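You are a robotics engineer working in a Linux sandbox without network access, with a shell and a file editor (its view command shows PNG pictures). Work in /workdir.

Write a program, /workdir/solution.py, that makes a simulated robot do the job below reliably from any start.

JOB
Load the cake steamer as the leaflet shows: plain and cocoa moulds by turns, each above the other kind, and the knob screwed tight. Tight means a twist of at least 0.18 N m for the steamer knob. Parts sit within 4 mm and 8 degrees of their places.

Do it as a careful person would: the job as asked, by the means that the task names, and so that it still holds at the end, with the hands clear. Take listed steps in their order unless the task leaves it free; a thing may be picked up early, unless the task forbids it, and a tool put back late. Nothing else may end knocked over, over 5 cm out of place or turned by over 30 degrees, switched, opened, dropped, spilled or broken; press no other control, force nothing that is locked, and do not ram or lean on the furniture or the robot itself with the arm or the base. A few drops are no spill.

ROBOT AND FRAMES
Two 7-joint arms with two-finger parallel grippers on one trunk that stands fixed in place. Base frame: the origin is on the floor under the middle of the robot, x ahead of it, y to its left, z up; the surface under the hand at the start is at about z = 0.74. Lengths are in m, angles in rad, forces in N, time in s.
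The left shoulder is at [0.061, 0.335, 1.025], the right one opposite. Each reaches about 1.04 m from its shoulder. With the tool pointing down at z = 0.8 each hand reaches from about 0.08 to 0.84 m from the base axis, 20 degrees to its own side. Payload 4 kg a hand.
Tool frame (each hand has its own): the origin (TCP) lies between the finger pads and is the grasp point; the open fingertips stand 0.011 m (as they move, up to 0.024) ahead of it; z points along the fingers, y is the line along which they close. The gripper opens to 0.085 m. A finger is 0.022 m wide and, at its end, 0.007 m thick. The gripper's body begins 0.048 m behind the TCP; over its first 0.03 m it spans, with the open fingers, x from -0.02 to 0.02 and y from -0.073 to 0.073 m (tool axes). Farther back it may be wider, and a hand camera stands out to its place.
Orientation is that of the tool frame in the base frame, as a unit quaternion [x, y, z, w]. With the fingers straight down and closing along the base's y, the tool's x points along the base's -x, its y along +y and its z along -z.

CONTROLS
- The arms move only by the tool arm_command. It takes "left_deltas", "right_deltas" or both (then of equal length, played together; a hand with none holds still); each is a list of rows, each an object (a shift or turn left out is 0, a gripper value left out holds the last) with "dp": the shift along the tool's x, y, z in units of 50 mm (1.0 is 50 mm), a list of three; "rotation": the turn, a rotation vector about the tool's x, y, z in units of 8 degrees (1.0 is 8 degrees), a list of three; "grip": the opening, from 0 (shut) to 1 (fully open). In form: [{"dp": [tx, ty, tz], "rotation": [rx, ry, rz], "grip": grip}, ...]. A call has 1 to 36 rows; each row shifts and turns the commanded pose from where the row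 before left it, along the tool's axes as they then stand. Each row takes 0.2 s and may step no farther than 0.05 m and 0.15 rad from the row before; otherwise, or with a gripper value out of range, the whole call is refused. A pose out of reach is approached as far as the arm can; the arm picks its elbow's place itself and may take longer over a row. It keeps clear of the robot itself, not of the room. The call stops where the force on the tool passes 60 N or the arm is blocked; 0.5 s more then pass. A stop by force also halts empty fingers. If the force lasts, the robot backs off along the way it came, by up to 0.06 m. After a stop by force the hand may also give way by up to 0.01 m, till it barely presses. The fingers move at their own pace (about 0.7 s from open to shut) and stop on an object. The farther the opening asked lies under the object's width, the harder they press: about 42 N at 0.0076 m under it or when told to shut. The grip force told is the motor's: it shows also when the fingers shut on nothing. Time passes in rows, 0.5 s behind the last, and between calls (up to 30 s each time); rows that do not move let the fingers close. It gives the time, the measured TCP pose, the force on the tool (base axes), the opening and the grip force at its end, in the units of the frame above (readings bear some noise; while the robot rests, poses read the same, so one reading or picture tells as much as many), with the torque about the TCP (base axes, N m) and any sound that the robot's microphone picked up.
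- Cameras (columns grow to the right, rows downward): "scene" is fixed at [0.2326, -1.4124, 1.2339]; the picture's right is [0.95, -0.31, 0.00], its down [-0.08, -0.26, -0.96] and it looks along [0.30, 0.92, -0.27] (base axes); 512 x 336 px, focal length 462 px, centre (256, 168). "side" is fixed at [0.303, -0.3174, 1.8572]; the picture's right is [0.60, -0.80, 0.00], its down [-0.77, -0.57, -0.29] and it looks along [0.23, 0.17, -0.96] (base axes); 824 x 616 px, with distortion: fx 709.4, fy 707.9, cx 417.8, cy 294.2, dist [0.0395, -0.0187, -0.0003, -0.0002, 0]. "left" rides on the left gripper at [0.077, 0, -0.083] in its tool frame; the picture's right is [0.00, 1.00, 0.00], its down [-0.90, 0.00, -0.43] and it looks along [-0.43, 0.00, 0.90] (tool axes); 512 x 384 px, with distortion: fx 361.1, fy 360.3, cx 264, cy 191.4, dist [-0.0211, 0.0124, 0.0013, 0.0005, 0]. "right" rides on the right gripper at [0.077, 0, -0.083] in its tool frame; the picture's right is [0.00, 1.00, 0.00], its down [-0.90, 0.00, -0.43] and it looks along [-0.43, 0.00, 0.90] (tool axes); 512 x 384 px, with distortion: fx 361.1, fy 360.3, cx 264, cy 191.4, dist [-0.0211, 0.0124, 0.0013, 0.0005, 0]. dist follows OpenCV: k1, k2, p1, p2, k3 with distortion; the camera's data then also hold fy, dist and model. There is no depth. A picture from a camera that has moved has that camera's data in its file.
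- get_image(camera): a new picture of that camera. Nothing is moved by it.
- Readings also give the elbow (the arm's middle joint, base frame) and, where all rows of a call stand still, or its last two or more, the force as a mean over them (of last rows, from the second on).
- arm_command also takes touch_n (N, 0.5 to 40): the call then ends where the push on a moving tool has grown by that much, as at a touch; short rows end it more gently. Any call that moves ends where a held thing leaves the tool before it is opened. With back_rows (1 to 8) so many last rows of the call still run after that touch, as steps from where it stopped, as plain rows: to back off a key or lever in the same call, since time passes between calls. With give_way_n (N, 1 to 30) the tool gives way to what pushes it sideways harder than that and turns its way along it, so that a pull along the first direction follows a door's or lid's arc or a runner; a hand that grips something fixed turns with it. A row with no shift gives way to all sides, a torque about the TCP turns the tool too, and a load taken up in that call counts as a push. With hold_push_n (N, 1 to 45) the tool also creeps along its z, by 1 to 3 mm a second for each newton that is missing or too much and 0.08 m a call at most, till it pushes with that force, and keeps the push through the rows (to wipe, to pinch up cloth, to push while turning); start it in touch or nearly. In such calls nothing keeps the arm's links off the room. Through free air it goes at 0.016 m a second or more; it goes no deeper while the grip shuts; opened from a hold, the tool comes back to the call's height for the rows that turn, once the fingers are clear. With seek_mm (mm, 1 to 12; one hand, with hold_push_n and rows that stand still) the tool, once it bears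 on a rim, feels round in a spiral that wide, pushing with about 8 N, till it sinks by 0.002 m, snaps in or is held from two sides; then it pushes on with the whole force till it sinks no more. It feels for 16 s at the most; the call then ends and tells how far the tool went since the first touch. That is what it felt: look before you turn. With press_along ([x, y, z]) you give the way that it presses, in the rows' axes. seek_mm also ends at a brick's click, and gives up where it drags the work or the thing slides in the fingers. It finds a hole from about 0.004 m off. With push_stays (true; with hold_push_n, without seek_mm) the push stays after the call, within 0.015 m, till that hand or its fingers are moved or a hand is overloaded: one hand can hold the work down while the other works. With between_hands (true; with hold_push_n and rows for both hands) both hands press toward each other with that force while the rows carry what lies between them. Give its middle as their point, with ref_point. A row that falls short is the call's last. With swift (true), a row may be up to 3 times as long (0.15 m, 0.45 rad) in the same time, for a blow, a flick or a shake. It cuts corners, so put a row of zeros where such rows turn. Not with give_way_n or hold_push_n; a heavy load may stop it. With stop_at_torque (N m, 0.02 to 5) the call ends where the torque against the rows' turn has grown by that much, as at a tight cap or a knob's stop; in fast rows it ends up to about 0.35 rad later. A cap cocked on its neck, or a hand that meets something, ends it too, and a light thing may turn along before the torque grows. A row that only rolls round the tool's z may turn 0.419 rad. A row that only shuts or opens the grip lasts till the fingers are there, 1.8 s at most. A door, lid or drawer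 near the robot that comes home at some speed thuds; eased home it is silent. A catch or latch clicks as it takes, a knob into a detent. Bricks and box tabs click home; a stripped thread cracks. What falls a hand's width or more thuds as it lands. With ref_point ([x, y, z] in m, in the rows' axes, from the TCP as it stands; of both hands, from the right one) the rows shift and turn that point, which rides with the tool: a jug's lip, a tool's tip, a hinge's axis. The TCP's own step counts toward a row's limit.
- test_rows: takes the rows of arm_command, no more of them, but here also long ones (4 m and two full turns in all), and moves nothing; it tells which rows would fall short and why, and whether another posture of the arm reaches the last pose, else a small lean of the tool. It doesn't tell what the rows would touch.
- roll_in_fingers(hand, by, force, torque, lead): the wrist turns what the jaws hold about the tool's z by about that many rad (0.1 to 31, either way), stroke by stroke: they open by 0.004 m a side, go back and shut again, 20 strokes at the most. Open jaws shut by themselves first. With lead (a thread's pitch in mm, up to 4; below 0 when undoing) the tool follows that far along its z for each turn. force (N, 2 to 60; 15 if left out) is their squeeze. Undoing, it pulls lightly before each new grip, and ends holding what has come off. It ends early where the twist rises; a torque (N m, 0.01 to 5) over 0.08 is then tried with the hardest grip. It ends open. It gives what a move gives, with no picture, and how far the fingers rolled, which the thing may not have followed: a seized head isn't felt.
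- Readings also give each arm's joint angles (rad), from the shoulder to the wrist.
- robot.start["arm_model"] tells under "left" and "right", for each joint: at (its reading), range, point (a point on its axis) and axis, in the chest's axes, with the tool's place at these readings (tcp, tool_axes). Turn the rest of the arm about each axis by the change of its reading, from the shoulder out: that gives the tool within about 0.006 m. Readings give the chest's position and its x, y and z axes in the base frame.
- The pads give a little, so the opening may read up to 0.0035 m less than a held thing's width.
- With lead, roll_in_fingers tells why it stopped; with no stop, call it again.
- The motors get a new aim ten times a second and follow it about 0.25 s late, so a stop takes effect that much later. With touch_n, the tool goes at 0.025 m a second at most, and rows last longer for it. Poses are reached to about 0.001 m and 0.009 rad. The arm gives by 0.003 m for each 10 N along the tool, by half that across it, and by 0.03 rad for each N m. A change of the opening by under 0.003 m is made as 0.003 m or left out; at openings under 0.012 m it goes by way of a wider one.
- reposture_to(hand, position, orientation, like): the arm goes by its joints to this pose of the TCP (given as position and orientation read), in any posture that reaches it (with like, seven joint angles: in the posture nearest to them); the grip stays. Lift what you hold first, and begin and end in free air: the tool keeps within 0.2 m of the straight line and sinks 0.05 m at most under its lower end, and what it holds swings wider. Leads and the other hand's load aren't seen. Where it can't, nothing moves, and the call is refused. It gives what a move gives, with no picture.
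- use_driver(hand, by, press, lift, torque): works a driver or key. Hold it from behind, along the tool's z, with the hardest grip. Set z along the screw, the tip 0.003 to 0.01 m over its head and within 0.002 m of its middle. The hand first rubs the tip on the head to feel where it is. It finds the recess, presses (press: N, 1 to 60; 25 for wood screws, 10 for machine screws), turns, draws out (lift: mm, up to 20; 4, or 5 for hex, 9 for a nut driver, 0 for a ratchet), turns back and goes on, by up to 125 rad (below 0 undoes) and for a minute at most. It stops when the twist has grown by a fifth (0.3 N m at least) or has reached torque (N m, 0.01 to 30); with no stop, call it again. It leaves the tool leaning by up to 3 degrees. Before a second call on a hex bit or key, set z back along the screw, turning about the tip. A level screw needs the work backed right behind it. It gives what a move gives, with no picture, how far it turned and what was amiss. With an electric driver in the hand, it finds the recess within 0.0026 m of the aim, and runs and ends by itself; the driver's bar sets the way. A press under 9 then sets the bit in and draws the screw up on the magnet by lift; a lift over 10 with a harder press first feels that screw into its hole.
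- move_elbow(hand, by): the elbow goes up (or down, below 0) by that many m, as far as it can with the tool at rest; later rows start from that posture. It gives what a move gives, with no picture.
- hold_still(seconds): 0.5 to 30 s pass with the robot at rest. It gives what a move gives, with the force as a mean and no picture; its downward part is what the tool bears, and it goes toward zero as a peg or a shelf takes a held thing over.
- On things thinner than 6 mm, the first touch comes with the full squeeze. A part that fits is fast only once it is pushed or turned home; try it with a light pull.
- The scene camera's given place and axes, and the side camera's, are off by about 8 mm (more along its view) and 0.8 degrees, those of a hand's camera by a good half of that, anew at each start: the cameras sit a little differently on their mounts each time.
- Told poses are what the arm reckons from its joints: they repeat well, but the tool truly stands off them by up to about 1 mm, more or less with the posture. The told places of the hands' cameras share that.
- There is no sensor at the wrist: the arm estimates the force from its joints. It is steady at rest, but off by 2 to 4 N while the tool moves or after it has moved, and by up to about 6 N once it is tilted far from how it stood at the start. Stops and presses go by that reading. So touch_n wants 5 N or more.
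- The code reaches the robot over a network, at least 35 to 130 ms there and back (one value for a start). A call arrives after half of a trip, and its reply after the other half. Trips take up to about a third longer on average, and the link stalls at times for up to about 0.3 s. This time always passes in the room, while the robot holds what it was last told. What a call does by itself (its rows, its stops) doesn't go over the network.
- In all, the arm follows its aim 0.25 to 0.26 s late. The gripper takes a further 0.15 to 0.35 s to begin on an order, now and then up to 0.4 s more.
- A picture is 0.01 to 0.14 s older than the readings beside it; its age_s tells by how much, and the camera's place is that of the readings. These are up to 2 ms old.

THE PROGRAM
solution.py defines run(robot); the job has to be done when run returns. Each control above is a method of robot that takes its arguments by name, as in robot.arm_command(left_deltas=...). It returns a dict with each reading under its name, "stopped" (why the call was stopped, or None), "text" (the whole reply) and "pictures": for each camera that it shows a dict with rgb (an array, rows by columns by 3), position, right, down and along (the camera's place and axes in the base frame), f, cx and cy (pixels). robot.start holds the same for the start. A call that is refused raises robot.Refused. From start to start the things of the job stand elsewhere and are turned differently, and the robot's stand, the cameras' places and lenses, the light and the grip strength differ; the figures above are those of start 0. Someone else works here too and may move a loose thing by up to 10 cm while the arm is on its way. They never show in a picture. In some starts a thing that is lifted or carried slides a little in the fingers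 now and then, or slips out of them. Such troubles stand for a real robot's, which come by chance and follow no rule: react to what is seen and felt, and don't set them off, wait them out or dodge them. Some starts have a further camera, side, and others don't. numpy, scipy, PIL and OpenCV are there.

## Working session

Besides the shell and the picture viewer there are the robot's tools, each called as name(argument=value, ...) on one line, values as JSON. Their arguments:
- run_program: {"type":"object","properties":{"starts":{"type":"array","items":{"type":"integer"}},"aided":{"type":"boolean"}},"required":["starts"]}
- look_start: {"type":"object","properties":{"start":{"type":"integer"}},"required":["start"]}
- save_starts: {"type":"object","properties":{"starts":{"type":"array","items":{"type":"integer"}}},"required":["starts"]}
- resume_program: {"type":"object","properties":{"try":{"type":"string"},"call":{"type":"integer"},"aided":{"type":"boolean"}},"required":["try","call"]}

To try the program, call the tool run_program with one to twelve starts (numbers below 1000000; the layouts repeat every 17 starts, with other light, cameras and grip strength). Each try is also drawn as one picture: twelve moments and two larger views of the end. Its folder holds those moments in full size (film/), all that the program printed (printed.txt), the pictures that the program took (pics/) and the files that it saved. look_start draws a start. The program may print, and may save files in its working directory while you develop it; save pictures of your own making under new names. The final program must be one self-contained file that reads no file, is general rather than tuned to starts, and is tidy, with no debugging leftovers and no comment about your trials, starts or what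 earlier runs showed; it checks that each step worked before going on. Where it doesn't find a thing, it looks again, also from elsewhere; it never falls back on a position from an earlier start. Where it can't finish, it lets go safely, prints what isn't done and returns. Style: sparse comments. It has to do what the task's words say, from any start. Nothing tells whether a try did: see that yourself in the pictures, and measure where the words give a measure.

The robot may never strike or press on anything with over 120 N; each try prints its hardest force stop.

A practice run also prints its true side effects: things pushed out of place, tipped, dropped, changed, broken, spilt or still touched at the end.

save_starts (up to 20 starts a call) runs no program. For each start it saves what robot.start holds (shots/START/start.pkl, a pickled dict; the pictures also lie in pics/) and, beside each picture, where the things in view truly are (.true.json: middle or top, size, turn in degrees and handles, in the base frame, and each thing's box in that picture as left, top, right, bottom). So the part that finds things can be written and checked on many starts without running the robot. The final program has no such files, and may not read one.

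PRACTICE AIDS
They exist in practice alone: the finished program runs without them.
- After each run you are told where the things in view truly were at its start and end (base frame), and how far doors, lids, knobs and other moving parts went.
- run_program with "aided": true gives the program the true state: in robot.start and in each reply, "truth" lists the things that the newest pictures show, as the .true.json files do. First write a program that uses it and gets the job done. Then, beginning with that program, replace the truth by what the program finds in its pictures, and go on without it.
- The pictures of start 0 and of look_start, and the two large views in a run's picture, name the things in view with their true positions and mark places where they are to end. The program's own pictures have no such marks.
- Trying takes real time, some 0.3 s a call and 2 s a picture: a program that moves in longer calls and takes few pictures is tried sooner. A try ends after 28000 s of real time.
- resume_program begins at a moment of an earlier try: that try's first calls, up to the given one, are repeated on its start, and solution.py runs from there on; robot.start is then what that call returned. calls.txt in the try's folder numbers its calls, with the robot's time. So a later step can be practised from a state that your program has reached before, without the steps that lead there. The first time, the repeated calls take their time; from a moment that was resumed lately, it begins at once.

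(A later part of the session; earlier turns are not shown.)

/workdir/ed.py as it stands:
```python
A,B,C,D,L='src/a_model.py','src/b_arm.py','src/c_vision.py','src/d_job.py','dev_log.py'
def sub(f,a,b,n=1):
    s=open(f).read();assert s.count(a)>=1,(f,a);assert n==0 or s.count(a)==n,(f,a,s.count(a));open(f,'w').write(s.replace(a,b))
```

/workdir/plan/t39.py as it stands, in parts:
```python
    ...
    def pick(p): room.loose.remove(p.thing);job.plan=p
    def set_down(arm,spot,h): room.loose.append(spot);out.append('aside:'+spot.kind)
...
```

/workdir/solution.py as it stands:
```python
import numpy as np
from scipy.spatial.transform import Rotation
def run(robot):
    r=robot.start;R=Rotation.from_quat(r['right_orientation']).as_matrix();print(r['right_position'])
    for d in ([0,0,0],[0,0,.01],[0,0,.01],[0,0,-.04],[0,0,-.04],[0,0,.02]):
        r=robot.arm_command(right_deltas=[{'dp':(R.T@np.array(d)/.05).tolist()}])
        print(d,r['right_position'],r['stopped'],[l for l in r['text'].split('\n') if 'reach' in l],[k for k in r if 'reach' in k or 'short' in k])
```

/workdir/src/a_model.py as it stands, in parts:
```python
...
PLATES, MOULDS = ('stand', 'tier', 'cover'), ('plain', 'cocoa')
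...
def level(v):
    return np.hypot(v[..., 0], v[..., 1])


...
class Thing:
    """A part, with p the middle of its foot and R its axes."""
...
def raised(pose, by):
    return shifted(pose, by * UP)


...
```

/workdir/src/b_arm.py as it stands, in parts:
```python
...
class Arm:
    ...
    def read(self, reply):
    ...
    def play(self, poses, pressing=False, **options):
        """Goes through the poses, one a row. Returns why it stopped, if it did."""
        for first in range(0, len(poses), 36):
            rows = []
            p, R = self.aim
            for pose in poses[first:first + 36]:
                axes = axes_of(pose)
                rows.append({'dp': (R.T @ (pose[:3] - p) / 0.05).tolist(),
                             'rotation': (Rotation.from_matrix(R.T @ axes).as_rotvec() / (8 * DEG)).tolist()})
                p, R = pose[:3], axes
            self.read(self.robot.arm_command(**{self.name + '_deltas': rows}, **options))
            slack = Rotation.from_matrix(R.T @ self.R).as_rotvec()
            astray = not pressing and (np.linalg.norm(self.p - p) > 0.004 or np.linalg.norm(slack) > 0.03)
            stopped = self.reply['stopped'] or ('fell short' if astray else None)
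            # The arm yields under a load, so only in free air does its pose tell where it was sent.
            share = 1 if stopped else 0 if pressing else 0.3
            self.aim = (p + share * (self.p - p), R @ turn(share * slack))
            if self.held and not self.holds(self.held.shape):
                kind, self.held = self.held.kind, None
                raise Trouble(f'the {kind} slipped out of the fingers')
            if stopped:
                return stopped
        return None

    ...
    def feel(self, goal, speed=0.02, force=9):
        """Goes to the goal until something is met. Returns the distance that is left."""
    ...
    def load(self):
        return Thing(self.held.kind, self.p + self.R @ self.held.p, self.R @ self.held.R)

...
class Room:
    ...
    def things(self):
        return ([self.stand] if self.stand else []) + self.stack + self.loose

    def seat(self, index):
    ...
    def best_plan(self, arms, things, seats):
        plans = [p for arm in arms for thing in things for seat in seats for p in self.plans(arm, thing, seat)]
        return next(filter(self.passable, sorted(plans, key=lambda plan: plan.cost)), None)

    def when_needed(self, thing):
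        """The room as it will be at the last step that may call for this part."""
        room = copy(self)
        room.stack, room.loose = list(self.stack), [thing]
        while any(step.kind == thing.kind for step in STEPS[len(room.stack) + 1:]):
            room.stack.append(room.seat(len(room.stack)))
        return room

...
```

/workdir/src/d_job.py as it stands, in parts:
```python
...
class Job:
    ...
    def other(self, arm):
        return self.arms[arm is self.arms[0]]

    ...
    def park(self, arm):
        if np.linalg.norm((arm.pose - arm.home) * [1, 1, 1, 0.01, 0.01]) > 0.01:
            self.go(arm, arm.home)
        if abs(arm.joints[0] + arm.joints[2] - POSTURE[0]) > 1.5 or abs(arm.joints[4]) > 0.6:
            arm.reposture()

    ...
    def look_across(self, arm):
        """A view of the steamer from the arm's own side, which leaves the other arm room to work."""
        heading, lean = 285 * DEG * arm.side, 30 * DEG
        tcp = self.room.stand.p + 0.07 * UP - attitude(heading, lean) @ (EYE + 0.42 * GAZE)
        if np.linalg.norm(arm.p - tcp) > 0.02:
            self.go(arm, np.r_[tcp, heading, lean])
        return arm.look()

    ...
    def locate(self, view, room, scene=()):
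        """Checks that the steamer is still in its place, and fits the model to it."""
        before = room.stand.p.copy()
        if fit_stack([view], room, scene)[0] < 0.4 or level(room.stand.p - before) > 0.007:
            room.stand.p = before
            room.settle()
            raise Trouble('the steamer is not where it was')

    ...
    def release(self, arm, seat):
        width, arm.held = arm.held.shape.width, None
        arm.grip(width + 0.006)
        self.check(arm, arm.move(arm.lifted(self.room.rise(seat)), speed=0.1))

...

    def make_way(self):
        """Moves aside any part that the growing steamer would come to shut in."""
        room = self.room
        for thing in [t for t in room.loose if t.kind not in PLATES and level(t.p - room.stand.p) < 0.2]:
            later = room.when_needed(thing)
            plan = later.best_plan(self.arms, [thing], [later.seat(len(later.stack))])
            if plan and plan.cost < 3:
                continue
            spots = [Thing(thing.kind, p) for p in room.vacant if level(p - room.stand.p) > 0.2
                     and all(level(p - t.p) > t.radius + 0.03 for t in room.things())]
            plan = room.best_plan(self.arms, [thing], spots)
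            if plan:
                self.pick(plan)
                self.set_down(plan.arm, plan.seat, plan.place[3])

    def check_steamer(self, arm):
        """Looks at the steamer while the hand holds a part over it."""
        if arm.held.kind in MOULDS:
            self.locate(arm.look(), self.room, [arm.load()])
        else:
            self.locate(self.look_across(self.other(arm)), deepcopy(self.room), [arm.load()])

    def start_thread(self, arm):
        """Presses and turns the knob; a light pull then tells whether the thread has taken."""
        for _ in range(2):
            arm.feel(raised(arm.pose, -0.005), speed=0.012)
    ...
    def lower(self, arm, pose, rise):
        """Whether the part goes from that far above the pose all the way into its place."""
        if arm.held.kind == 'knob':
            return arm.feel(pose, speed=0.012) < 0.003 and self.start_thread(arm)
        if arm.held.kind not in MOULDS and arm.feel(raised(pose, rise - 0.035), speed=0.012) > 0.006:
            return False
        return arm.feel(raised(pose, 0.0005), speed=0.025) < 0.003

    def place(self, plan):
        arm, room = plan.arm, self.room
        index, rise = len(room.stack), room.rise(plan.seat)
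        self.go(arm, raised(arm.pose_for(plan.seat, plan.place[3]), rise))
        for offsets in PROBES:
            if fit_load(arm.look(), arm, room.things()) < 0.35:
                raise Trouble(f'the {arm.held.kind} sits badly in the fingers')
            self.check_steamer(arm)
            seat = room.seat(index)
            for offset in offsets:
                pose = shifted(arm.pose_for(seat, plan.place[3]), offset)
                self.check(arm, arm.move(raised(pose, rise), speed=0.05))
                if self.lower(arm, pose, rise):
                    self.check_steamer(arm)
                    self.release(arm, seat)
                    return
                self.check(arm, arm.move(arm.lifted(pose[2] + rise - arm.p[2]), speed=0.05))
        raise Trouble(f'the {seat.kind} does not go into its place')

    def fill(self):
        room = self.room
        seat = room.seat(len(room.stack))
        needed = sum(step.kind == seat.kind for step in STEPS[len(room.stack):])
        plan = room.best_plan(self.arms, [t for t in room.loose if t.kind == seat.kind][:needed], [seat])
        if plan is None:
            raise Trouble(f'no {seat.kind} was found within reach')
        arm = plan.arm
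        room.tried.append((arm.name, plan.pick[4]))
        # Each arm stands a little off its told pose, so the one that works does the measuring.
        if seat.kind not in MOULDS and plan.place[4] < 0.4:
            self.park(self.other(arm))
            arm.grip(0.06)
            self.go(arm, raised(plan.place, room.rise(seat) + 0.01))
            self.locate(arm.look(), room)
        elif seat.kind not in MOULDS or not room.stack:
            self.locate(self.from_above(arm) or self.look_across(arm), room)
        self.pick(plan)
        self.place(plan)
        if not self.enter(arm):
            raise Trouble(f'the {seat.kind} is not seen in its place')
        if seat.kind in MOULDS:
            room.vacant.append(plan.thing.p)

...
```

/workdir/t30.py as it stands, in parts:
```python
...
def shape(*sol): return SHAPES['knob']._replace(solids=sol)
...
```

```bash
cd /workdir && python3 - <<'EOF'
import pickle,glob
n=0
for f in glob.glob('runs/02[56]*/log.pkl'):
    for i,(k,kw,r) in enumerate(pickle.load(open(f,'rb'))):
        for l in r['text'].split('\n'):
            if 'out of reach' in l: print(f[5:18],i+1,l[55:190])
from ed import *
sub(B,"""            astray = not pressing and (np.linalg.norm(self.p - p) > 0.004 or np.linalg.norm(slack) > 0.03)
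""","""            give = 3 if pressing and 'out of reach' not in self.reply['text'] else 1
            astray = np.linalg.norm(self.p - p) > 0.004 * give or np.linalg.norm(slack) > 0.03 * give
""")
sub(D,'''        if arm.held.kind not in MOULDS and arm.feel(raised(pose, rise - 0.035), speed=0.012) > 0.006:
            return False
        return arm.feel(raised(pose, 0.0005), speed=0.025) < 0.003
''','''        if arm.held.kind in MOULDS:
            if arm.feel(raised(pose, 0.0005), speed=0.025) > 0.003:
                return False
            self.check_steamer(arm)
            return True
        return (arm.feel(raised(pose, rise - 0.038), speed=0.012) < 0.006
                and 0.0015 < arm.feel(raised(pose, -0.0045), speed=0.025) < 0.008)
''')
sub(D,'''                    self.check_steamer(arm)
                    self.release(arm, seat)''','''                    self.release(arm, seat)''')
sub(D,'''            self.locate(self.look_across(self.other(arm)), deepcopy(self.room), [arm.load()])
''','''            view = self.look_across(self.other(arm))
            self.park(self.other(arm))
            self.locate(view, deepcopy(self.room), [arm.load()])
''')
sub(D,'''        width, arm.held = arm.held.shape.width, None
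''','''        width, arm.held = arm.held.shape.width, None
        arm.play([arm.pose], pressing=True)
''')
s=open(D).read();i=s.index('    def make_way(self):');j=s.index('    def check_steamer(')
s=s[:i]+'''    def relay(self, thing, later):
        """Moves a part to a vacant spot from which it can be put into that room's next seat."""
        room, seats = self.room, [later.seat(len(later.stack))]
        spots = [Thing(thing.kind, p) for p in room.vacant if level(p - room.stand.p) > 0.2
                 and all(level(p - t.p) > t.radius + 0.03 for t in room.things())]
        plan = room.best_plan(self.arms, [thing], [t for t in spots if later.best_plan(self.arms, [t], seats)])
        if plan:
            self.pick(plan)
            self.set_down(plan.arm, plan.seat, plan.place[3])
        return plan is not None

    def make_way(self):
        """Moves aside any part that the growing steamer would come to shut in."""
        room = self.room
        for thing in [t for t in room.loose if t.kind not in PLATES and level(t.p - room.stand.p) < 0.2]:
            later = room.when_needed(thing)
            plan = later.best_plan(self.arms, [thing], [later.seat(len(later.stack))])
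            if plan is None or plan.cost > 3:
                self.relay(thing, later)

'''+s[j:]
open(D,'w').write(s)
sub(D,'''        plan = room.best_plan(self.arms, [t for t in room.loose if t.kind == seat.kind][:needed], [seat])
        if plan is None:
''','''        things = [t for t in room.loose if t.kind == seat.kind][:needed]
        plan = room.best_plan(self.arms, things, [seat])
        if plan is None:
            if seat.kind not in PLATES and any(self.relay(thing, room) for thing in things):
                return
''')
EOF
./mk.sh; grep -n "def when_needed" -A9 src/b_arm.py; grep -h "torque" runs/026_start101/dev.txt | head -1; python3 - <<'EOF'
import pickle,numpy as np
from scipy.spatial.transform import Rotation
# largest deviation between commanded and measured attitude while screwing
for run in('026_start101','026_start104','026_start103'):
    L=pickle.load(open(f'/workdir/runs/{run}/log.pkl','rb'));print(run,[(round(r['t']),r['stopped'] and r['stopped'][:50]) for k,kw,r in L[-110:] if r.get('stopped')])
EOF
```

```text
026_start102/ 154 an: row 6 (row 6: the arm would meet the other arm; short by 0.004 m and 0.0 rad)
271:    def when_needed(self, thing):
272-        """The room as it will be at the last step that may call for this part."""
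273-        room = copy(self)
274-        room.stack, room.loose = list(self.stack), [thing]
275-        while any(step.kind == thing.kind for step in STEPS[len(room.stack) + 1:]):
276-            room.stack.append(room.seat(len(room.stack)))
277-        return room
278-
279-    def stroke(self, arms):
280-        """The arm, the headings and the lean for the longest easy clockwise stroke at the knob."""
026_start101 []
026_start104 []
026_start103 []
```

```bash
cd /workdir && wc -l src/*.py solution.py && cat mk.sh
```

```text
   181 src/a_model.py
   348 src/b_arm.py
   382 src/c_vision.py
   406 src/d_job.py
  1317 solution.py
  2634 total
#!/bin/bash
cd /workdir; cat src/a_model.py src/b_arm.py src/c_vision.py src/d_job.py "$@" > solution.py; python3 -m py_compile solution.py
```

```bash
cd /workdir && cat src/a_model.py src/b_arm.py
```

```text
"""Loads the cake steamer: moulds, spacer, tier, moulds, spacer, cover, sleeve, knob."""
from collections import Counter, namedtuple
from copy import copy, deepcopy
from functools import lru_cache

import cv2
import numpy as np
from scipy.signal import fftconvolve
from scipy.spatial.transform import Rotation

DEG = np.pi / 180
UP = np.array([0.0, 0.0, 1.0])
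TABLE = 0.74
TRAY_FLOOR = 0.004
CLUTTER = 0.04

# Sizes in m. A solid is a cylinder with round holes (x, y, radius); a rough one shows no true edge.
Solid = namedtuple('Solid', 'radius bottom top holes rough', defaults=((), False))
# hold: the height of the fingertips over the part's foot; leans: of the hand, in degrees.
Shape = namedtuple('Shape', 'solids width hold leans')
PLATE = 0.0844
HOLES = tuple((0.0371 * x, 0.0371 * y, 0.0236) for x, y in ((1, 1), (-1, 1), (-1, -1), (1, -1)))
BORE = ((0, 0, 0.0062),)
ROD_TOP = 0.189
PLATES, MOULDS = ('stand', 'tier', 'cover'), ('plain', 'cocoa')
MOULD = Shape((Solid(0.0215, 0, 0.018, rough=True), Solid(0.027, 0.018, 0.032), Solid(0.0276, 0.032, 0.0323)),
              0.054, 0.021, (-32, -24, -16, 0, 8, 16, 24, 32))
SHAPES = {
    'plain': MOULD,
    'cocoa': MOULD,
    'spacer': Shape((Solid(0.0089, 0, 0.034, BORE),), 0.0176, 0.016, (-34, -28, -20, 0, 20, 30, 38)),
    'tier': Shape((Solid(PLATE, 0, 0.004, HOLES), Solid(0.0104, 0.004, 0.018)), 0.0208, 0.0058, (-32, 35)),
    'cover': Shape((Solid(0.0847, 0, 0.003), Solid(0.0104, 0.010, 0.026, BORE)), 0.0208, 0.012, (-30, -20, 20, 30)),
    'sleeve': Shape((Solid(0.0122, 0, 0.020, BORE),), 0.0244, 0.009, (-30, -20, 0, 10, 20, 30, 38)),
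    'knob': Shape((Solid(0.0151, 0.001, 0.018),), 0.032, 0.009, (-30, -20, -10, 0, 10, 20, 30)),
    'stand': Shape((Solid(PLATE, 0.028, 0.032, HOLES), Solid(0.0104, 0.032, 0.046),
                    Solid(0.0057, 0.046, 0.173, rough=True), Solid(0.0025, 0.173, ROD_TOP)), 0.008, 0.15, ()),
}
# The leaflet's steps: what goes in, the height of its foot over the stand's, and into which hole.
Step = namedtuple('Step', 'kind height hole', defaults=(None,))
STEPS = ([Step(MOULDS[k % 2], 0.014, k) for k in range(4)] + [Step('spacer', 0.046), Step('tier', 0.080)]
         + [Step(MOULDS[k % 2], 0.066, (k + 1) % 4) for k in range(4)]
         + [Step('spacer', 0.098), Step('cover', 0.132), Step('sleeve', 0.158), Step('knob', 0.178)])
TIER = 5
SQUEEZE = {'plain': 0.005, 'cocoa': 0.005, 'sleeve': 0.008}
PITCH, TURNS = 0.0008, 6
NOTCH = 8 * DEG


class Trouble(Exception):
    pass


def unit(v):
    return v / np.linalg.norm(v, axis=-1, keepdims=True)


def turn(v):
    return Rotation.from_rotvec(v).as_matrix()


def wrap(angle, period=2 * np.pi):
    return (angle + period / 2) % period - period / 2


def level(v):
    return np.hypot(v[..., 0], v[..., 1])


def circle(count):
    around = np.arange(count) * 2 * np.pi / count
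    return np.c_[np.cos(around), np.sin(around), 0 * around]


class Thing:
    """A part, with p the middle of its foot and R its axes."""

    def __init__(self, kind, p, R=np.eye(3)):
        self.kind, self.shape = kind, SHAPES[kind]
        self.p, self.R = np.array(p, float), np.array(R, float)
        self.height = self.shape.solids[-1].top
        self.radius = max(s.radius for s in self.shape.solids)

    def copy(self):
        return Thing(self.kind, self.p, self.R)

    @property
    def yaw(self):
        return np.arctan2(self.R[1, 0], self.R[0, 0])

    @property
    def tilt(self):
        return np.arccos(np.clip(self.R[2, 2], -1, 1))

    def cylinders(self):
        x, y, z = self.p
        return [(x, y, s.radius, z + s.top) for s in self.shape.solids]


# A tool pose is [x, y, z, heading, lean]. The fingers close level; they lean from straight
# down toward the heading, which counts whole turns.
def attitude(heading, lean):
    heading, lean = np.broadcast_arrays(heading, lean)
    ch, sh, cl, sl = np.cos(heading), np.sin(heading), np.cos(lean), np.sin(lean)
    rows = [-cl * ch, -sh, sl * ch, -cl * sh, ch, sl * sh, -sl, 0 * cl, -cl]
    return np.stack(rows, -1).reshape(heading.shape + (3, 3))


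def axes_of(pose):
    return attitude(pose[..., 3], pose[..., 4])


def shifted(pose, by):
    return pose + np.r_[by, 0, 0]


def raised(pose, by):
    return shifted(pose, by * UP)


def fingertip(opening):
    return np.sqrt(0.05715 ** 2 - (opening / 2 - 0.005) ** 2) - 0.0325


def grip_pose(shape, foot, heading, lean):
    """The pose in which the lowest corners of the pads lie on the part's sides."""
    across = 0.0085 * np.clip(lean / (30 * DEG), -1, 1)
    point = foot + UP * (shape.hold + (0.011 - abs(across)) * abs(np.sin(lean)))
    tcp = point - attitude(heading, lean) @ [across, 0, fingertip(shape.width)]
    return np.concatenate([tcp, np.stack(np.broadcast_arrays(heading, lean), -1)], -1)


def finger_boxes(opening):
    y, tip = opening / 2, fingertip(opening)
    boxes = [(-0.011, 0.011, y, y + 0.007, tip - 0.006, tip),
             (-0.011, 0.011, y, y + 0.014, tip - 0.040, tip - 0.006),
             (-0.0195, 0.0195, y, y + 0.033, tip - 0.056, tip - 0.040),
             (-0.0195, 0.0195, y, y / 2 + 0.053, -0.05, tip - 0.056)]
    return boxes + [(a, b, -d, -c, e, f) for a, b, c, d, e, f in boxes]


EYE, GAZE = np.array([0.077, 0, -0.083]), np.array([-0.43, 0, 0.903])
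BODY_BOXES = [(-0.0195, 0.0195, -0.073, 0.073, -0.095, -0.048),
              (-0.055, -0.031, -0.018, 0.018, -0.120, -0.083),
              (0.035, 0.065, -0.006, 0.006, -0.125, -0.103),
              (0.062, 0.099, -0.015, 0.015, -0.116, -0.083),
              (0.035, 0.077, -0.047, 0.047, -0.170, -0.133)]


@lru_cache(maxsize=None)
def hand_points(opening):
    """Points on the skin of the fingers and of the body, in tool axes."""
    def skin(box):
        spans = np.reshape(box, (3, 2))
        ticks = [np.linspace(a, b, int((b - a) / 0.011) + 2) for a, b in spans]
        grid = np.stack(np.meshgrid(*ticks), -1).reshape(-1, 3)
        return grid[np.isin(grid[:, 0], spans[0]) | (grid[:, 2] == spans[2, 1])]
    barrel = [0.038 * circle(24) + UP * z for z in (-0.10, -0.12, -0.14, -0.16, -0.19, -0.22)]
    return (np.vstack([skin(box) for box in finger_boxes(opening)]),
            np.vstack([skin(box) for box in BODY_BOXES] + barrel))


def gap_to(points, cylinders):
    """For each set of points, its least distance to posts that rise from the table."""
    gap = np.full(len(points), 0.1)
    low, high = points.min(1) - 0.05, points.max(1) + 0.05
    for x, y, r, top in cylinders:
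        near = ((low[:, 0] < x + r) & (high[:, 0] > x - r) & (low[:, 1] < y + r)
                & (high[:, 1] > y - r) & (low[:, 2] < top))
        if near.any():
            q = points[near]
            out, over = np.hypot(q[..., 0] - x, q[..., 1] - y) - r, q[..., 2] - top
            if r > 0.05:
                over = 7 * over  # the height of a plate is known well
            d = np.where((out > 0) & (over > 0), np.hypot(out, over), np.maximum(out, over))
            gap[near] = np.minimum(gap[near], d.min(1))
    return gap


def placed_at(points, poses):
    return poses[:, None, :3] + points @ np.swapaxes(axes_of(poses), 1, 2)


def between(a, b, step, swing):
    """Poses from just after a up to b."""
    d = b - a
    count = max(np.linalg.norm(d[:3]) / step, np.hypot(d[3], d[4]) / swing, 1)
    count = int(np.ceil(count - 1e-6))
    return a + d * np.arange(1, count + 1)[:, None] / count


UPPER_ARM, FOREARM = 0.4208, 0.3143
POSTURE = [-0.3, 0.16, 0, 1.7, 0, 1.28, 1.7]


class Arm:
    def __init__(self, robot, name):
        self.robot, self.name = robot, name
        self.side = 1 if name == 'left' else -1
        self.shoulder = np.array(robot.start['chest position']) + [0.061, 0.335 * self.side, 0]
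        self.home = np.array([0.40, 0.44 * self.side, 1.04, 100 * DEG * self.side, 0])
        self.mount, self.calibrated = np.zeros(6), False
        self.held = None
        self.read(robot.start)
        self.aim = (self.p, self.R)

    def read(self, reply):
        def value(key):
            return reply[f'{self.name}_{key}']
        self.reply = reply
        self.p = np.array(value('position'))
        self.R = Rotation.from_quat(value('orientation')).as_matrix()
        self.opening, self.squeeze = value('grip_width'), value('gripper_force')
        self.force, self.torque = np.array(value('contact_force')), np.array(value('torque'))
        self.joints = np.array(value('joint angles'))
        rough = self.bearing(self.p - 0.31 * self.R[:, 2]) + self.side * (np.pi - self.joints[6])
        heading = rough + wrap(np.arctan2(-self.R[0, 1], self.R[1, 1]) - rough)
        self.pose = np.r_[self.p, heading, np.arctan2(-self.R[2, 0], -self.R[2, 2])]

    def bearing(self, point):
        d = point - self.shoulder
        return np.arctan2(d[..., 1], d[..., 0])

    def margins(self, poses):
        """The reach (m), the wrist's roll and the wrist's bend (rad) that the poses leave to spare."""
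        tool = axes_of(poses)[..., 2]
        wrist = poses[..., :3] - 0.3095 * tool
        d, bearing = wrist - self.shoulder, self.bearing(wrist)
        span = np.linalg.norm(d, axis=-1)
        reach = np.minimum(np.minimum(0.734 - span, span - 0.27), level(d) - 0.15)
        roll = self.side * (poses[..., 3] - bearing)
        corner = np.arccos(np.clip((span ** 2 + FOREARM ** 2 - UPPER_ARM ** 2) / (2 * span * FOREARM), -1, 1))
        pitch = np.arctan2(d[..., 2], level(d)) - corner
        outward = tool[..., 0] * np.cos(bearing) + tool[..., 1] * np.sin(bearing)
        # A wrist that comes near straight may flip over.
        least = np.arcsin(np.sin(pitch) * outward - np.cos(pitch) * tool[..., 2])
        most = np.arccos(np.cos(pitch) * outward + np.sin(pitch) * tool[..., 2])
        return reach, np.minimum(roll - 6 * DEG, 350 * DEG - roll), np.minimum(least - 0.28, 1.95 - most)

    def play(self, poses, pressing=False, **options):
        """Goes through the poses, one a row. Returns why it stopped, if it did."""
        for first in range(0, len(poses), 36):
            rows = []
            p, R = self.aim
            for pose in poses[first:first + 36]:
                axes = axes_of(pose)
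                rows.append({'dp': (R.T @ (pose[:3] - p) / 0.05).tolist(),
                             'rotation': (Rotation.from_matrix(R.T @ axes).as_rotvec() / (8 * DEG)).tolist()})
                p, R = pose[:3], axes
            self.read(self.robot.arm_command(**{self.name + '_deltas': rows}, **options))
            slack = Rotation.from_matrix(R.T @ self.R).as_rotvec()
            give = 3 if pressing and 'out of reach' not in self.reply['text'] else 1
            astray = np.linalg.norm(self.p - p) > 0.004 * give or np.linalg.norm(slack) > 0.03 * give
            stopped = self.reply['stopped'] or ('fell short' if astray else None)
            # The arm yields under a load, so only in free air does its pose tell where it was sent.
            share = 1 if stopped else 0 if pressing else 0.3
            self.aim = (p + share * (self.p - p), R @ turn(share * slack))
            if self.held and not self.holds(self.held.shape):
                kind, self.held = self.held.kind, None
                raise Trouble(f'the {kind} slipped out of the fingers')
            if stopped:
                return stopped
        return None

    def move(self, *goals, speed=0.18, **options):
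        poses, here = [], self.pose
        for goal in goals:
            if poses:
                poses.append(here)
            poses.extend(between(here, goal, 0.2 * speed, 0.12))
            here = goal
        stopped = self.play(poses, **options)
        if stopped == 'fell short' and np.linalg.norm(self.p - here[:3]) < 0.015 and np.linalg.norm(self.force) < 5:
            stopped = self.play(between(self.pose, here, 0.01, 0.12), **options)
        return stopped

    def feel(self, goal, speed=0.02, force=9):
        """Goes to the goal until something is met. Returns the distance that is left."""
        left = np.inf
        for _ in range(5):
            stopped = self.move(goal, speed=speed, pressing=True, touch_n=force)
            before, left = left, np.linalg.norm(goal[:3] - self.p)
            # Joint friction can pass for a touch, so a touch only counts when it repeats.
            if not stopped or left < 0.0015 or before - left < 0.002:
                break
            speed = min(speed, 0.012)
        return left

    def reposture(self):
        orientation = Rotation.from_matrix(axes_of(self.home)).as_quat()
        self.read(self.robot.reposture_to(hand=self.name, position=self.home[:3].tolist(),
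                                          orientation=orientation.tolist(), like=POSTURE))
        self.aim = (self.p, self.R)

    def look(self):
        return View(self.robot.get_image(camera=self.name)['pictures'][self.name], self)

    def grip(self, opening):
        rows = [{'grip': float(np.clip(opening / 0.085, 0, 1))}]
        self.read(self.robot.arm_command(**{self.name + '_deltas': rows}))

    def take(self, thing):
        self.held = Thing(thing.kind, self.R.T @ (thing.p - self.p), self.R.T @ thing.R)

    def pose_for(self, seat, heading):
        """The pose, near that heading, that has the held part upright in the seat."""
        axis = self.held.R[:, 2]
        lean = np.arctan2(-axis[0], -axis[2])
        if seat.kind == 'tier':
            x, y, _ = attitude(heading, lean) @ self.held.R[:, 0]
            heading += wrap(seat.yaw - np.arctan2(y, x), np.pi / 2)
        return np.r_[seat.p - attitude(heading, lean) @ self.held.p, heading, lean]

    def load(self):
        return Thing(self.held.kind, self.p + self.R @ self.held.p, self.R @ self.held.R)

    def holds(self, shape):
        return self.squeeze > 3 and -0.007 < self.opening - shape.width < 0.004

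    def lifted(self, by):
        """The pose that much straight above the present one, or as far up as the arm can go."""
        poses = between(self.pose, raised(self.pose, by), 0.005, 1)
        least = np.minimum(self.margins(self.pose), 0.002)
        fine = np.cumprod((np.transpose(self.margins(poses)) >= least).all(1)).sum()
        return poses[fine - 1] if fine else self.pose

    def skins(self):
        """Points on the hand and on its load, each with the radius of a post that might pass between them."""
        skins = [(np.vstack(hand_points(round(self.opening, 3))), 0)]
        if self.held:
            body = np.vstack([circle(36) * r + UP * s.bottom for s in self.held.shape.solids
                              for r in np.arange(s.radius, 0, -0.015)])
            skins.append((self.held.p + body @ self.held.R.T, 0.014))
        return skins


Plan = namedtuple('Plan', 'cost arm thing seat pick place')


def strain(margin, least, enough):
    """0 with enough margin, 1 with the least, and out of the question below that."""
    return np.where(margin < least, np.inf, np.clip((enough - margin) / (enough - least), 0, 1) ** 2)


class Room:
    """What stands on the table, and the ways of the hands among it."""

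    def __init__(self):
        self.stand = None
        self.stack = []
        self.loose = []
        self.vacant = []
        self.tried = []
        self.turned = 0
        self.extent, self.back, self.sides = [], 0.8, (-np.inf, np.inf)

    def things(self):
        return ([self.stand] if self.stand else []) + self.stack + self.loose

    def seat(self, index):
        kind, height, hole = STEPS[index]
        if kind == 'knob':
            height += PITCH * max(TURNS - self.turned / (2 * np.pi), 0)
        if hole is None:
            return Thing(kind, self.stand.p + UP * height, self.stand.R)
        plate, base = (self.stand, 0) if index < TIER else (self.stack[TIER], STEPS[TIER].height)
        return Thing(kind, plate.p + plate.R @ np.r_[HOLES[hole][:2], height - base], plate.R)

    def grown(self):
        """A copy with the next part in its seat."""
        room = deepcopy(self)
        room.stack += [room.seat(index) for index in range(len(STEPS))[len(room.stack):][:1]]
        return room

    def top_plate(self):
        return [t for t in [self.stand] + self.stack if t.kind in PLATES][-1]

    def rise(self, thing):
        """How far to lift a part from its place until it is clear of the rod and of all other parts."""
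        if level(thing.p - self.stand.p) < 0.02:
            return self.stand.p[2] + ROD_TOP + (0.015 if thing.kind in PLATES else 0.010) - thing.p[2]
        return max(TABLE + CLUTTER + 0.018 - thing.p[2], 0.046)

    def settle(self):
        """Puts the model's parts back into the middle of their play."""
        self.stand.p[2] = TABLE
        for index, thing in enumerate(self.stack):
            seat = self.seat(index)
            thing.p = seat.p
            if index != TIER:
                thing.R = seat.R

    def fence(self):
        """The leaflet leans behind the parts, and other things may stand beside them."""
        self.extent += [t.p + t.radius * np.array(way) for t in self.things() for way in ((1, 1, 0), (1, -1, 0))]
        x, y, _ = np.transpose(self.extent)
        self.back, self.sides = x.max(), (y.min() - 0.04, y.max() + 0.04)

    def clearance(self, points, but=None, thinnest=0):
        gap = gap_to(points, [(x, y, max(r, thinnest), top) for t in self.things() if t is not but
                              for x, y, r, top in t.cylinders()])
        x, y, z = points[..., 0], points[..., 1], points[..., 2] - TABLE
        leaflet = 0.85 * (self.back + 0.02 + 0.55 * z - x)
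        beside = np.maximum(z - 0.06, np.minimum(y - self.sides[0], self.sides[1] - y))
        return np.minimum(gap, np.minimum(leaflet, beside).min(1))

    def strain_of(self, arm, poses, opening, rise, but=None):
        """How awkward each pose is to come down to from rise above it."""
        reach, roll, bend = np.minimum(arm.margins(poses), arm.margins(raised(poses, rise)))
        cost = strain(reach, 0.002, 0.04) + strain(roll, 0, 25 * DEG) + strain(bend, 0, 0.25)
        wrist = poses[:, :3] - 0.3095 * axes_of(poses)[..., 2]
        cost += strain(arm.side * wrist[:, 1], -0.3, -0.1)
        fine = np.isfinite(cost)
        if fine.any():
            fingers, body = (self.clearance(placed_at(q, poses[fine]), but) for q in hand_points(opening))
            cost[fine] += 3 * strain(fingers, 0.0012, 0.012) + 3 * strain(body, 0.003, 0.018)
        return cost

    def plans(self, arm, thing, seat):
        """The best way for each lean in which the arm can take the thing to its seat."""
        shape, found = thing.shape, []
        headings = arm.side * np.arange(-70, 380, 10) * DEG
        ends = headings + (wrap(seat.yaw - thing.yaw, np.pi / 2) if thing.kind == 'tier' else 0)
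        change = ends[None] - headings[:, None]
        for lean in np.array(shape.leans) * DEG:
            picks, places = grip_pose(shape, thing.p, headings, lean), grip_pose(shape, seat.p, ends, lean)
            first = self.strain_of(arm, picks, round(shape.width + 0.012, 3), self.rise(thing), thing)
            second = self.strain_of(arm, places, round(shape.width + 0.006, 3), self.rise(seat))
            if thing.kind == 'knob':
                second += self.strain_of(arm, grip_pose(shape, seat.p, ends - 80 * DEG, lean), 0.04, 0)
            cost = (first[:, None] + second[None] + 0.15 * abs(change) + 0.2 * abs(lean) + 0.3 * (lean > 0)
                    + 0.03 * abs(headings - arm.pose[3])[:, None] + 0.7 * self.tried.count((arm.name, lean)))
            if thing.kind == 'tier':
                cost[abs(wrap(change - seat.yaw + thing.yaw, np.pi / 2)) > 0.01] = np.inf
            i, j = np.unravel_index(np.argmin(cost), cost.shape)
            if np.isfinite(cost[i, j]):
                found.append(Plan(cost[i, j], arm, thing, seat, picks[i], places[j]))
        return found

    def passable(self, plan):
        """Whether the hand has a way from the part to its seat."""
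        arm = copy(plan.arm)
        arm.p, arm.R = plan.pick[:3], axes_of(plan.pick)
        arm.take(plan.thing)
        arm.pose, arm.opening = raised(plan.pick, self.rise(plan.thing)), plan.thing.shape.width
        return self.route(arm, raised(plan.place, self.rise(plan.seat))) is not None

    def best_plan(self, arms, things, seats):
        plans = [p for arm in arms for thing in things for seat in seats for p in self.plans(arm, thing, seat)]
        return next(filter(self.passable, sorted(plans, key=lambda plan: plan.cost)), None)

    def when_needed(self, thing):
        """The room as it will be at the last step that may call for this part."""
        room = copy(self)
        room.stack, room.loose = list(self.stack), [thing]
        while any(step.kind == thing.kind for step in STEPS[len(room.stack) + 1:]):
            room.stack.append(room.seat(len(room.stack)))
        return room

    def stroke(self, arms):
        """The arm, the headings and the lean for the longest easy clockwise stroke at the knob."""
        knob, best, most = self.stack[-1], None, 0
        for arm in arms:
            headings = np.sort(arm.side * np.arange(-70 * DEG, 380 * DEG, NOTCH))[::-1]
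            for lean in np.array(knob.shape.leans) * DEG:
                cost = self.strain_of(arm, grip_pose(knob.shape, knob.p, headings, lean), 0.044, 0.02, knob)
                for first, last in np.flatnonzero(np.diff(np.r_[0, cost < 1.2, 0])).reshape(-1, 2):
                    run = slice(first, min(last, first + 37))
                    worth = (run.stop - first - 4) / (1 + 3 * abs(lean) + cost[run].mean()
                                                      + self.tried.count((arm.name, lean)))
                    if worth > most:
                        best, most = (arm, headings[run], lean), worth
        return best

    def vantage(self, arm, target, distance, lean, roll):
        """A pose from which the hand's camera looks at the target, with about that roll of the wrist."""
        rolls = np.arange(-30, 390, 10) * DEG
        headings = arm.bearing(target) + arm.side * rolls
        tcp = target - attitude(headings, lean) @ (EYE + distance * GAZE)
        poses = np.c_[tcp, headings, np.full(len(rolls), lean)]
        cost = self.strain_of(arm, poses, 0.085, 0) + abs(rolls - roll)
        cost += strain(self.clearance(placed_at(hand_points(0.085)[0], poses)), 0.015, 0.04)
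        return poses[np.argmin(cost)] if np.isfinite(cost.min()) else None

    def route(self, arm, goal):
        """Waypoints from where the arm is to the goal, well clear of everything."""
        here, skins = arm.pose, arm.skins()
        routes = [[goal]]
        aside = np.r_[0.52, 0.24 * arm.side]

        def outside(pose):
            away = pose[:2] - self.stand.p[:2] if self.stand else np.zeros(2)
            if not 0.03 < np.linalg.norm(away) < 0.12:
                return pose
            return shifted(pose, np.r_[0.05 * unit(unit(away) + unit(aside - pose[:2])), 0])

        for z in (max(here[2], goal[2]), TABLE + 0.17, TABLE + 0.25):
            a, b = (np.r_[q[:2], max(q[2], z), q[3:]] for q in (here, goal))
            c, d = outside(here), outside(goal)
            z = max(a[2], b[2])
            middle = [np.r_[aside, z, here[3:]], np.r_[aside, z, goal[3:]]]
            routes += [[a, goal], [b, goal], [a, b, goal], [c, d, goal], [c, np.r_[d[:3], here[3:]], d, goal],
                       middle + [goal], [a] + middle + [b, goal], [c] + middle + [d, goal]]
            if not arm.held or arm.held.kind not in MOULDS:
                upright = [q * [1, 1, 1, 1, 0] for q in middle]
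                routes += [upright + [goal], [c] + upright + [goal], [a] + upright + [b, goal]]
        best, least = None, np.inf
        for route in routes:
            stops = [here] + route
            length = sum(np.linalg.norm((b - a) * [1, 1, 1, 0.1, 0.1]) + 0.02 for a, b in zip(stops, stops[1:]))
            if length >= least:
                continue
            poses = np.vstack([here] + [between(a, b, 0.015, 0.15) for a, b in zip(stops, stops[1:])])
            gap = np.inf
            for skin, thinnest in skins:
                points = placed_at(skin, poses)
                gap = np.minimum(gap, self.clearance(points, thinnest=thinnest))
                gap = np.minimum(gap, points[..., 2].min(1) - TABLE - CLUTTER + 0.008)
            reach, roll, bend = arm.margins(poses)
            cost = length
            # Near its two ends a route needs no more room than those ends have.
            away = np.minimum(*(np.linalg.norm((poses - q) * [1, 1, 1, 0.1, 0.1], axis=1) for q in (here, goal)))
            for margin, enough in ((gap, 0.025), (reach, 0.015), (0.1 * roll, 0.01), (0.1 * bend, 0.01)):
                wanted = np.minimum(enough, min(margin[0], margin[-1]) + 0.2 * away)
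                cost += 100 * max(0, (wanted - margin).max() - 0.001)
                cost += np.inf if margin.min() < min(0, margin[0] - 0.001) else 0
            if cost < least:
                best, least = route, cost
        return best
```

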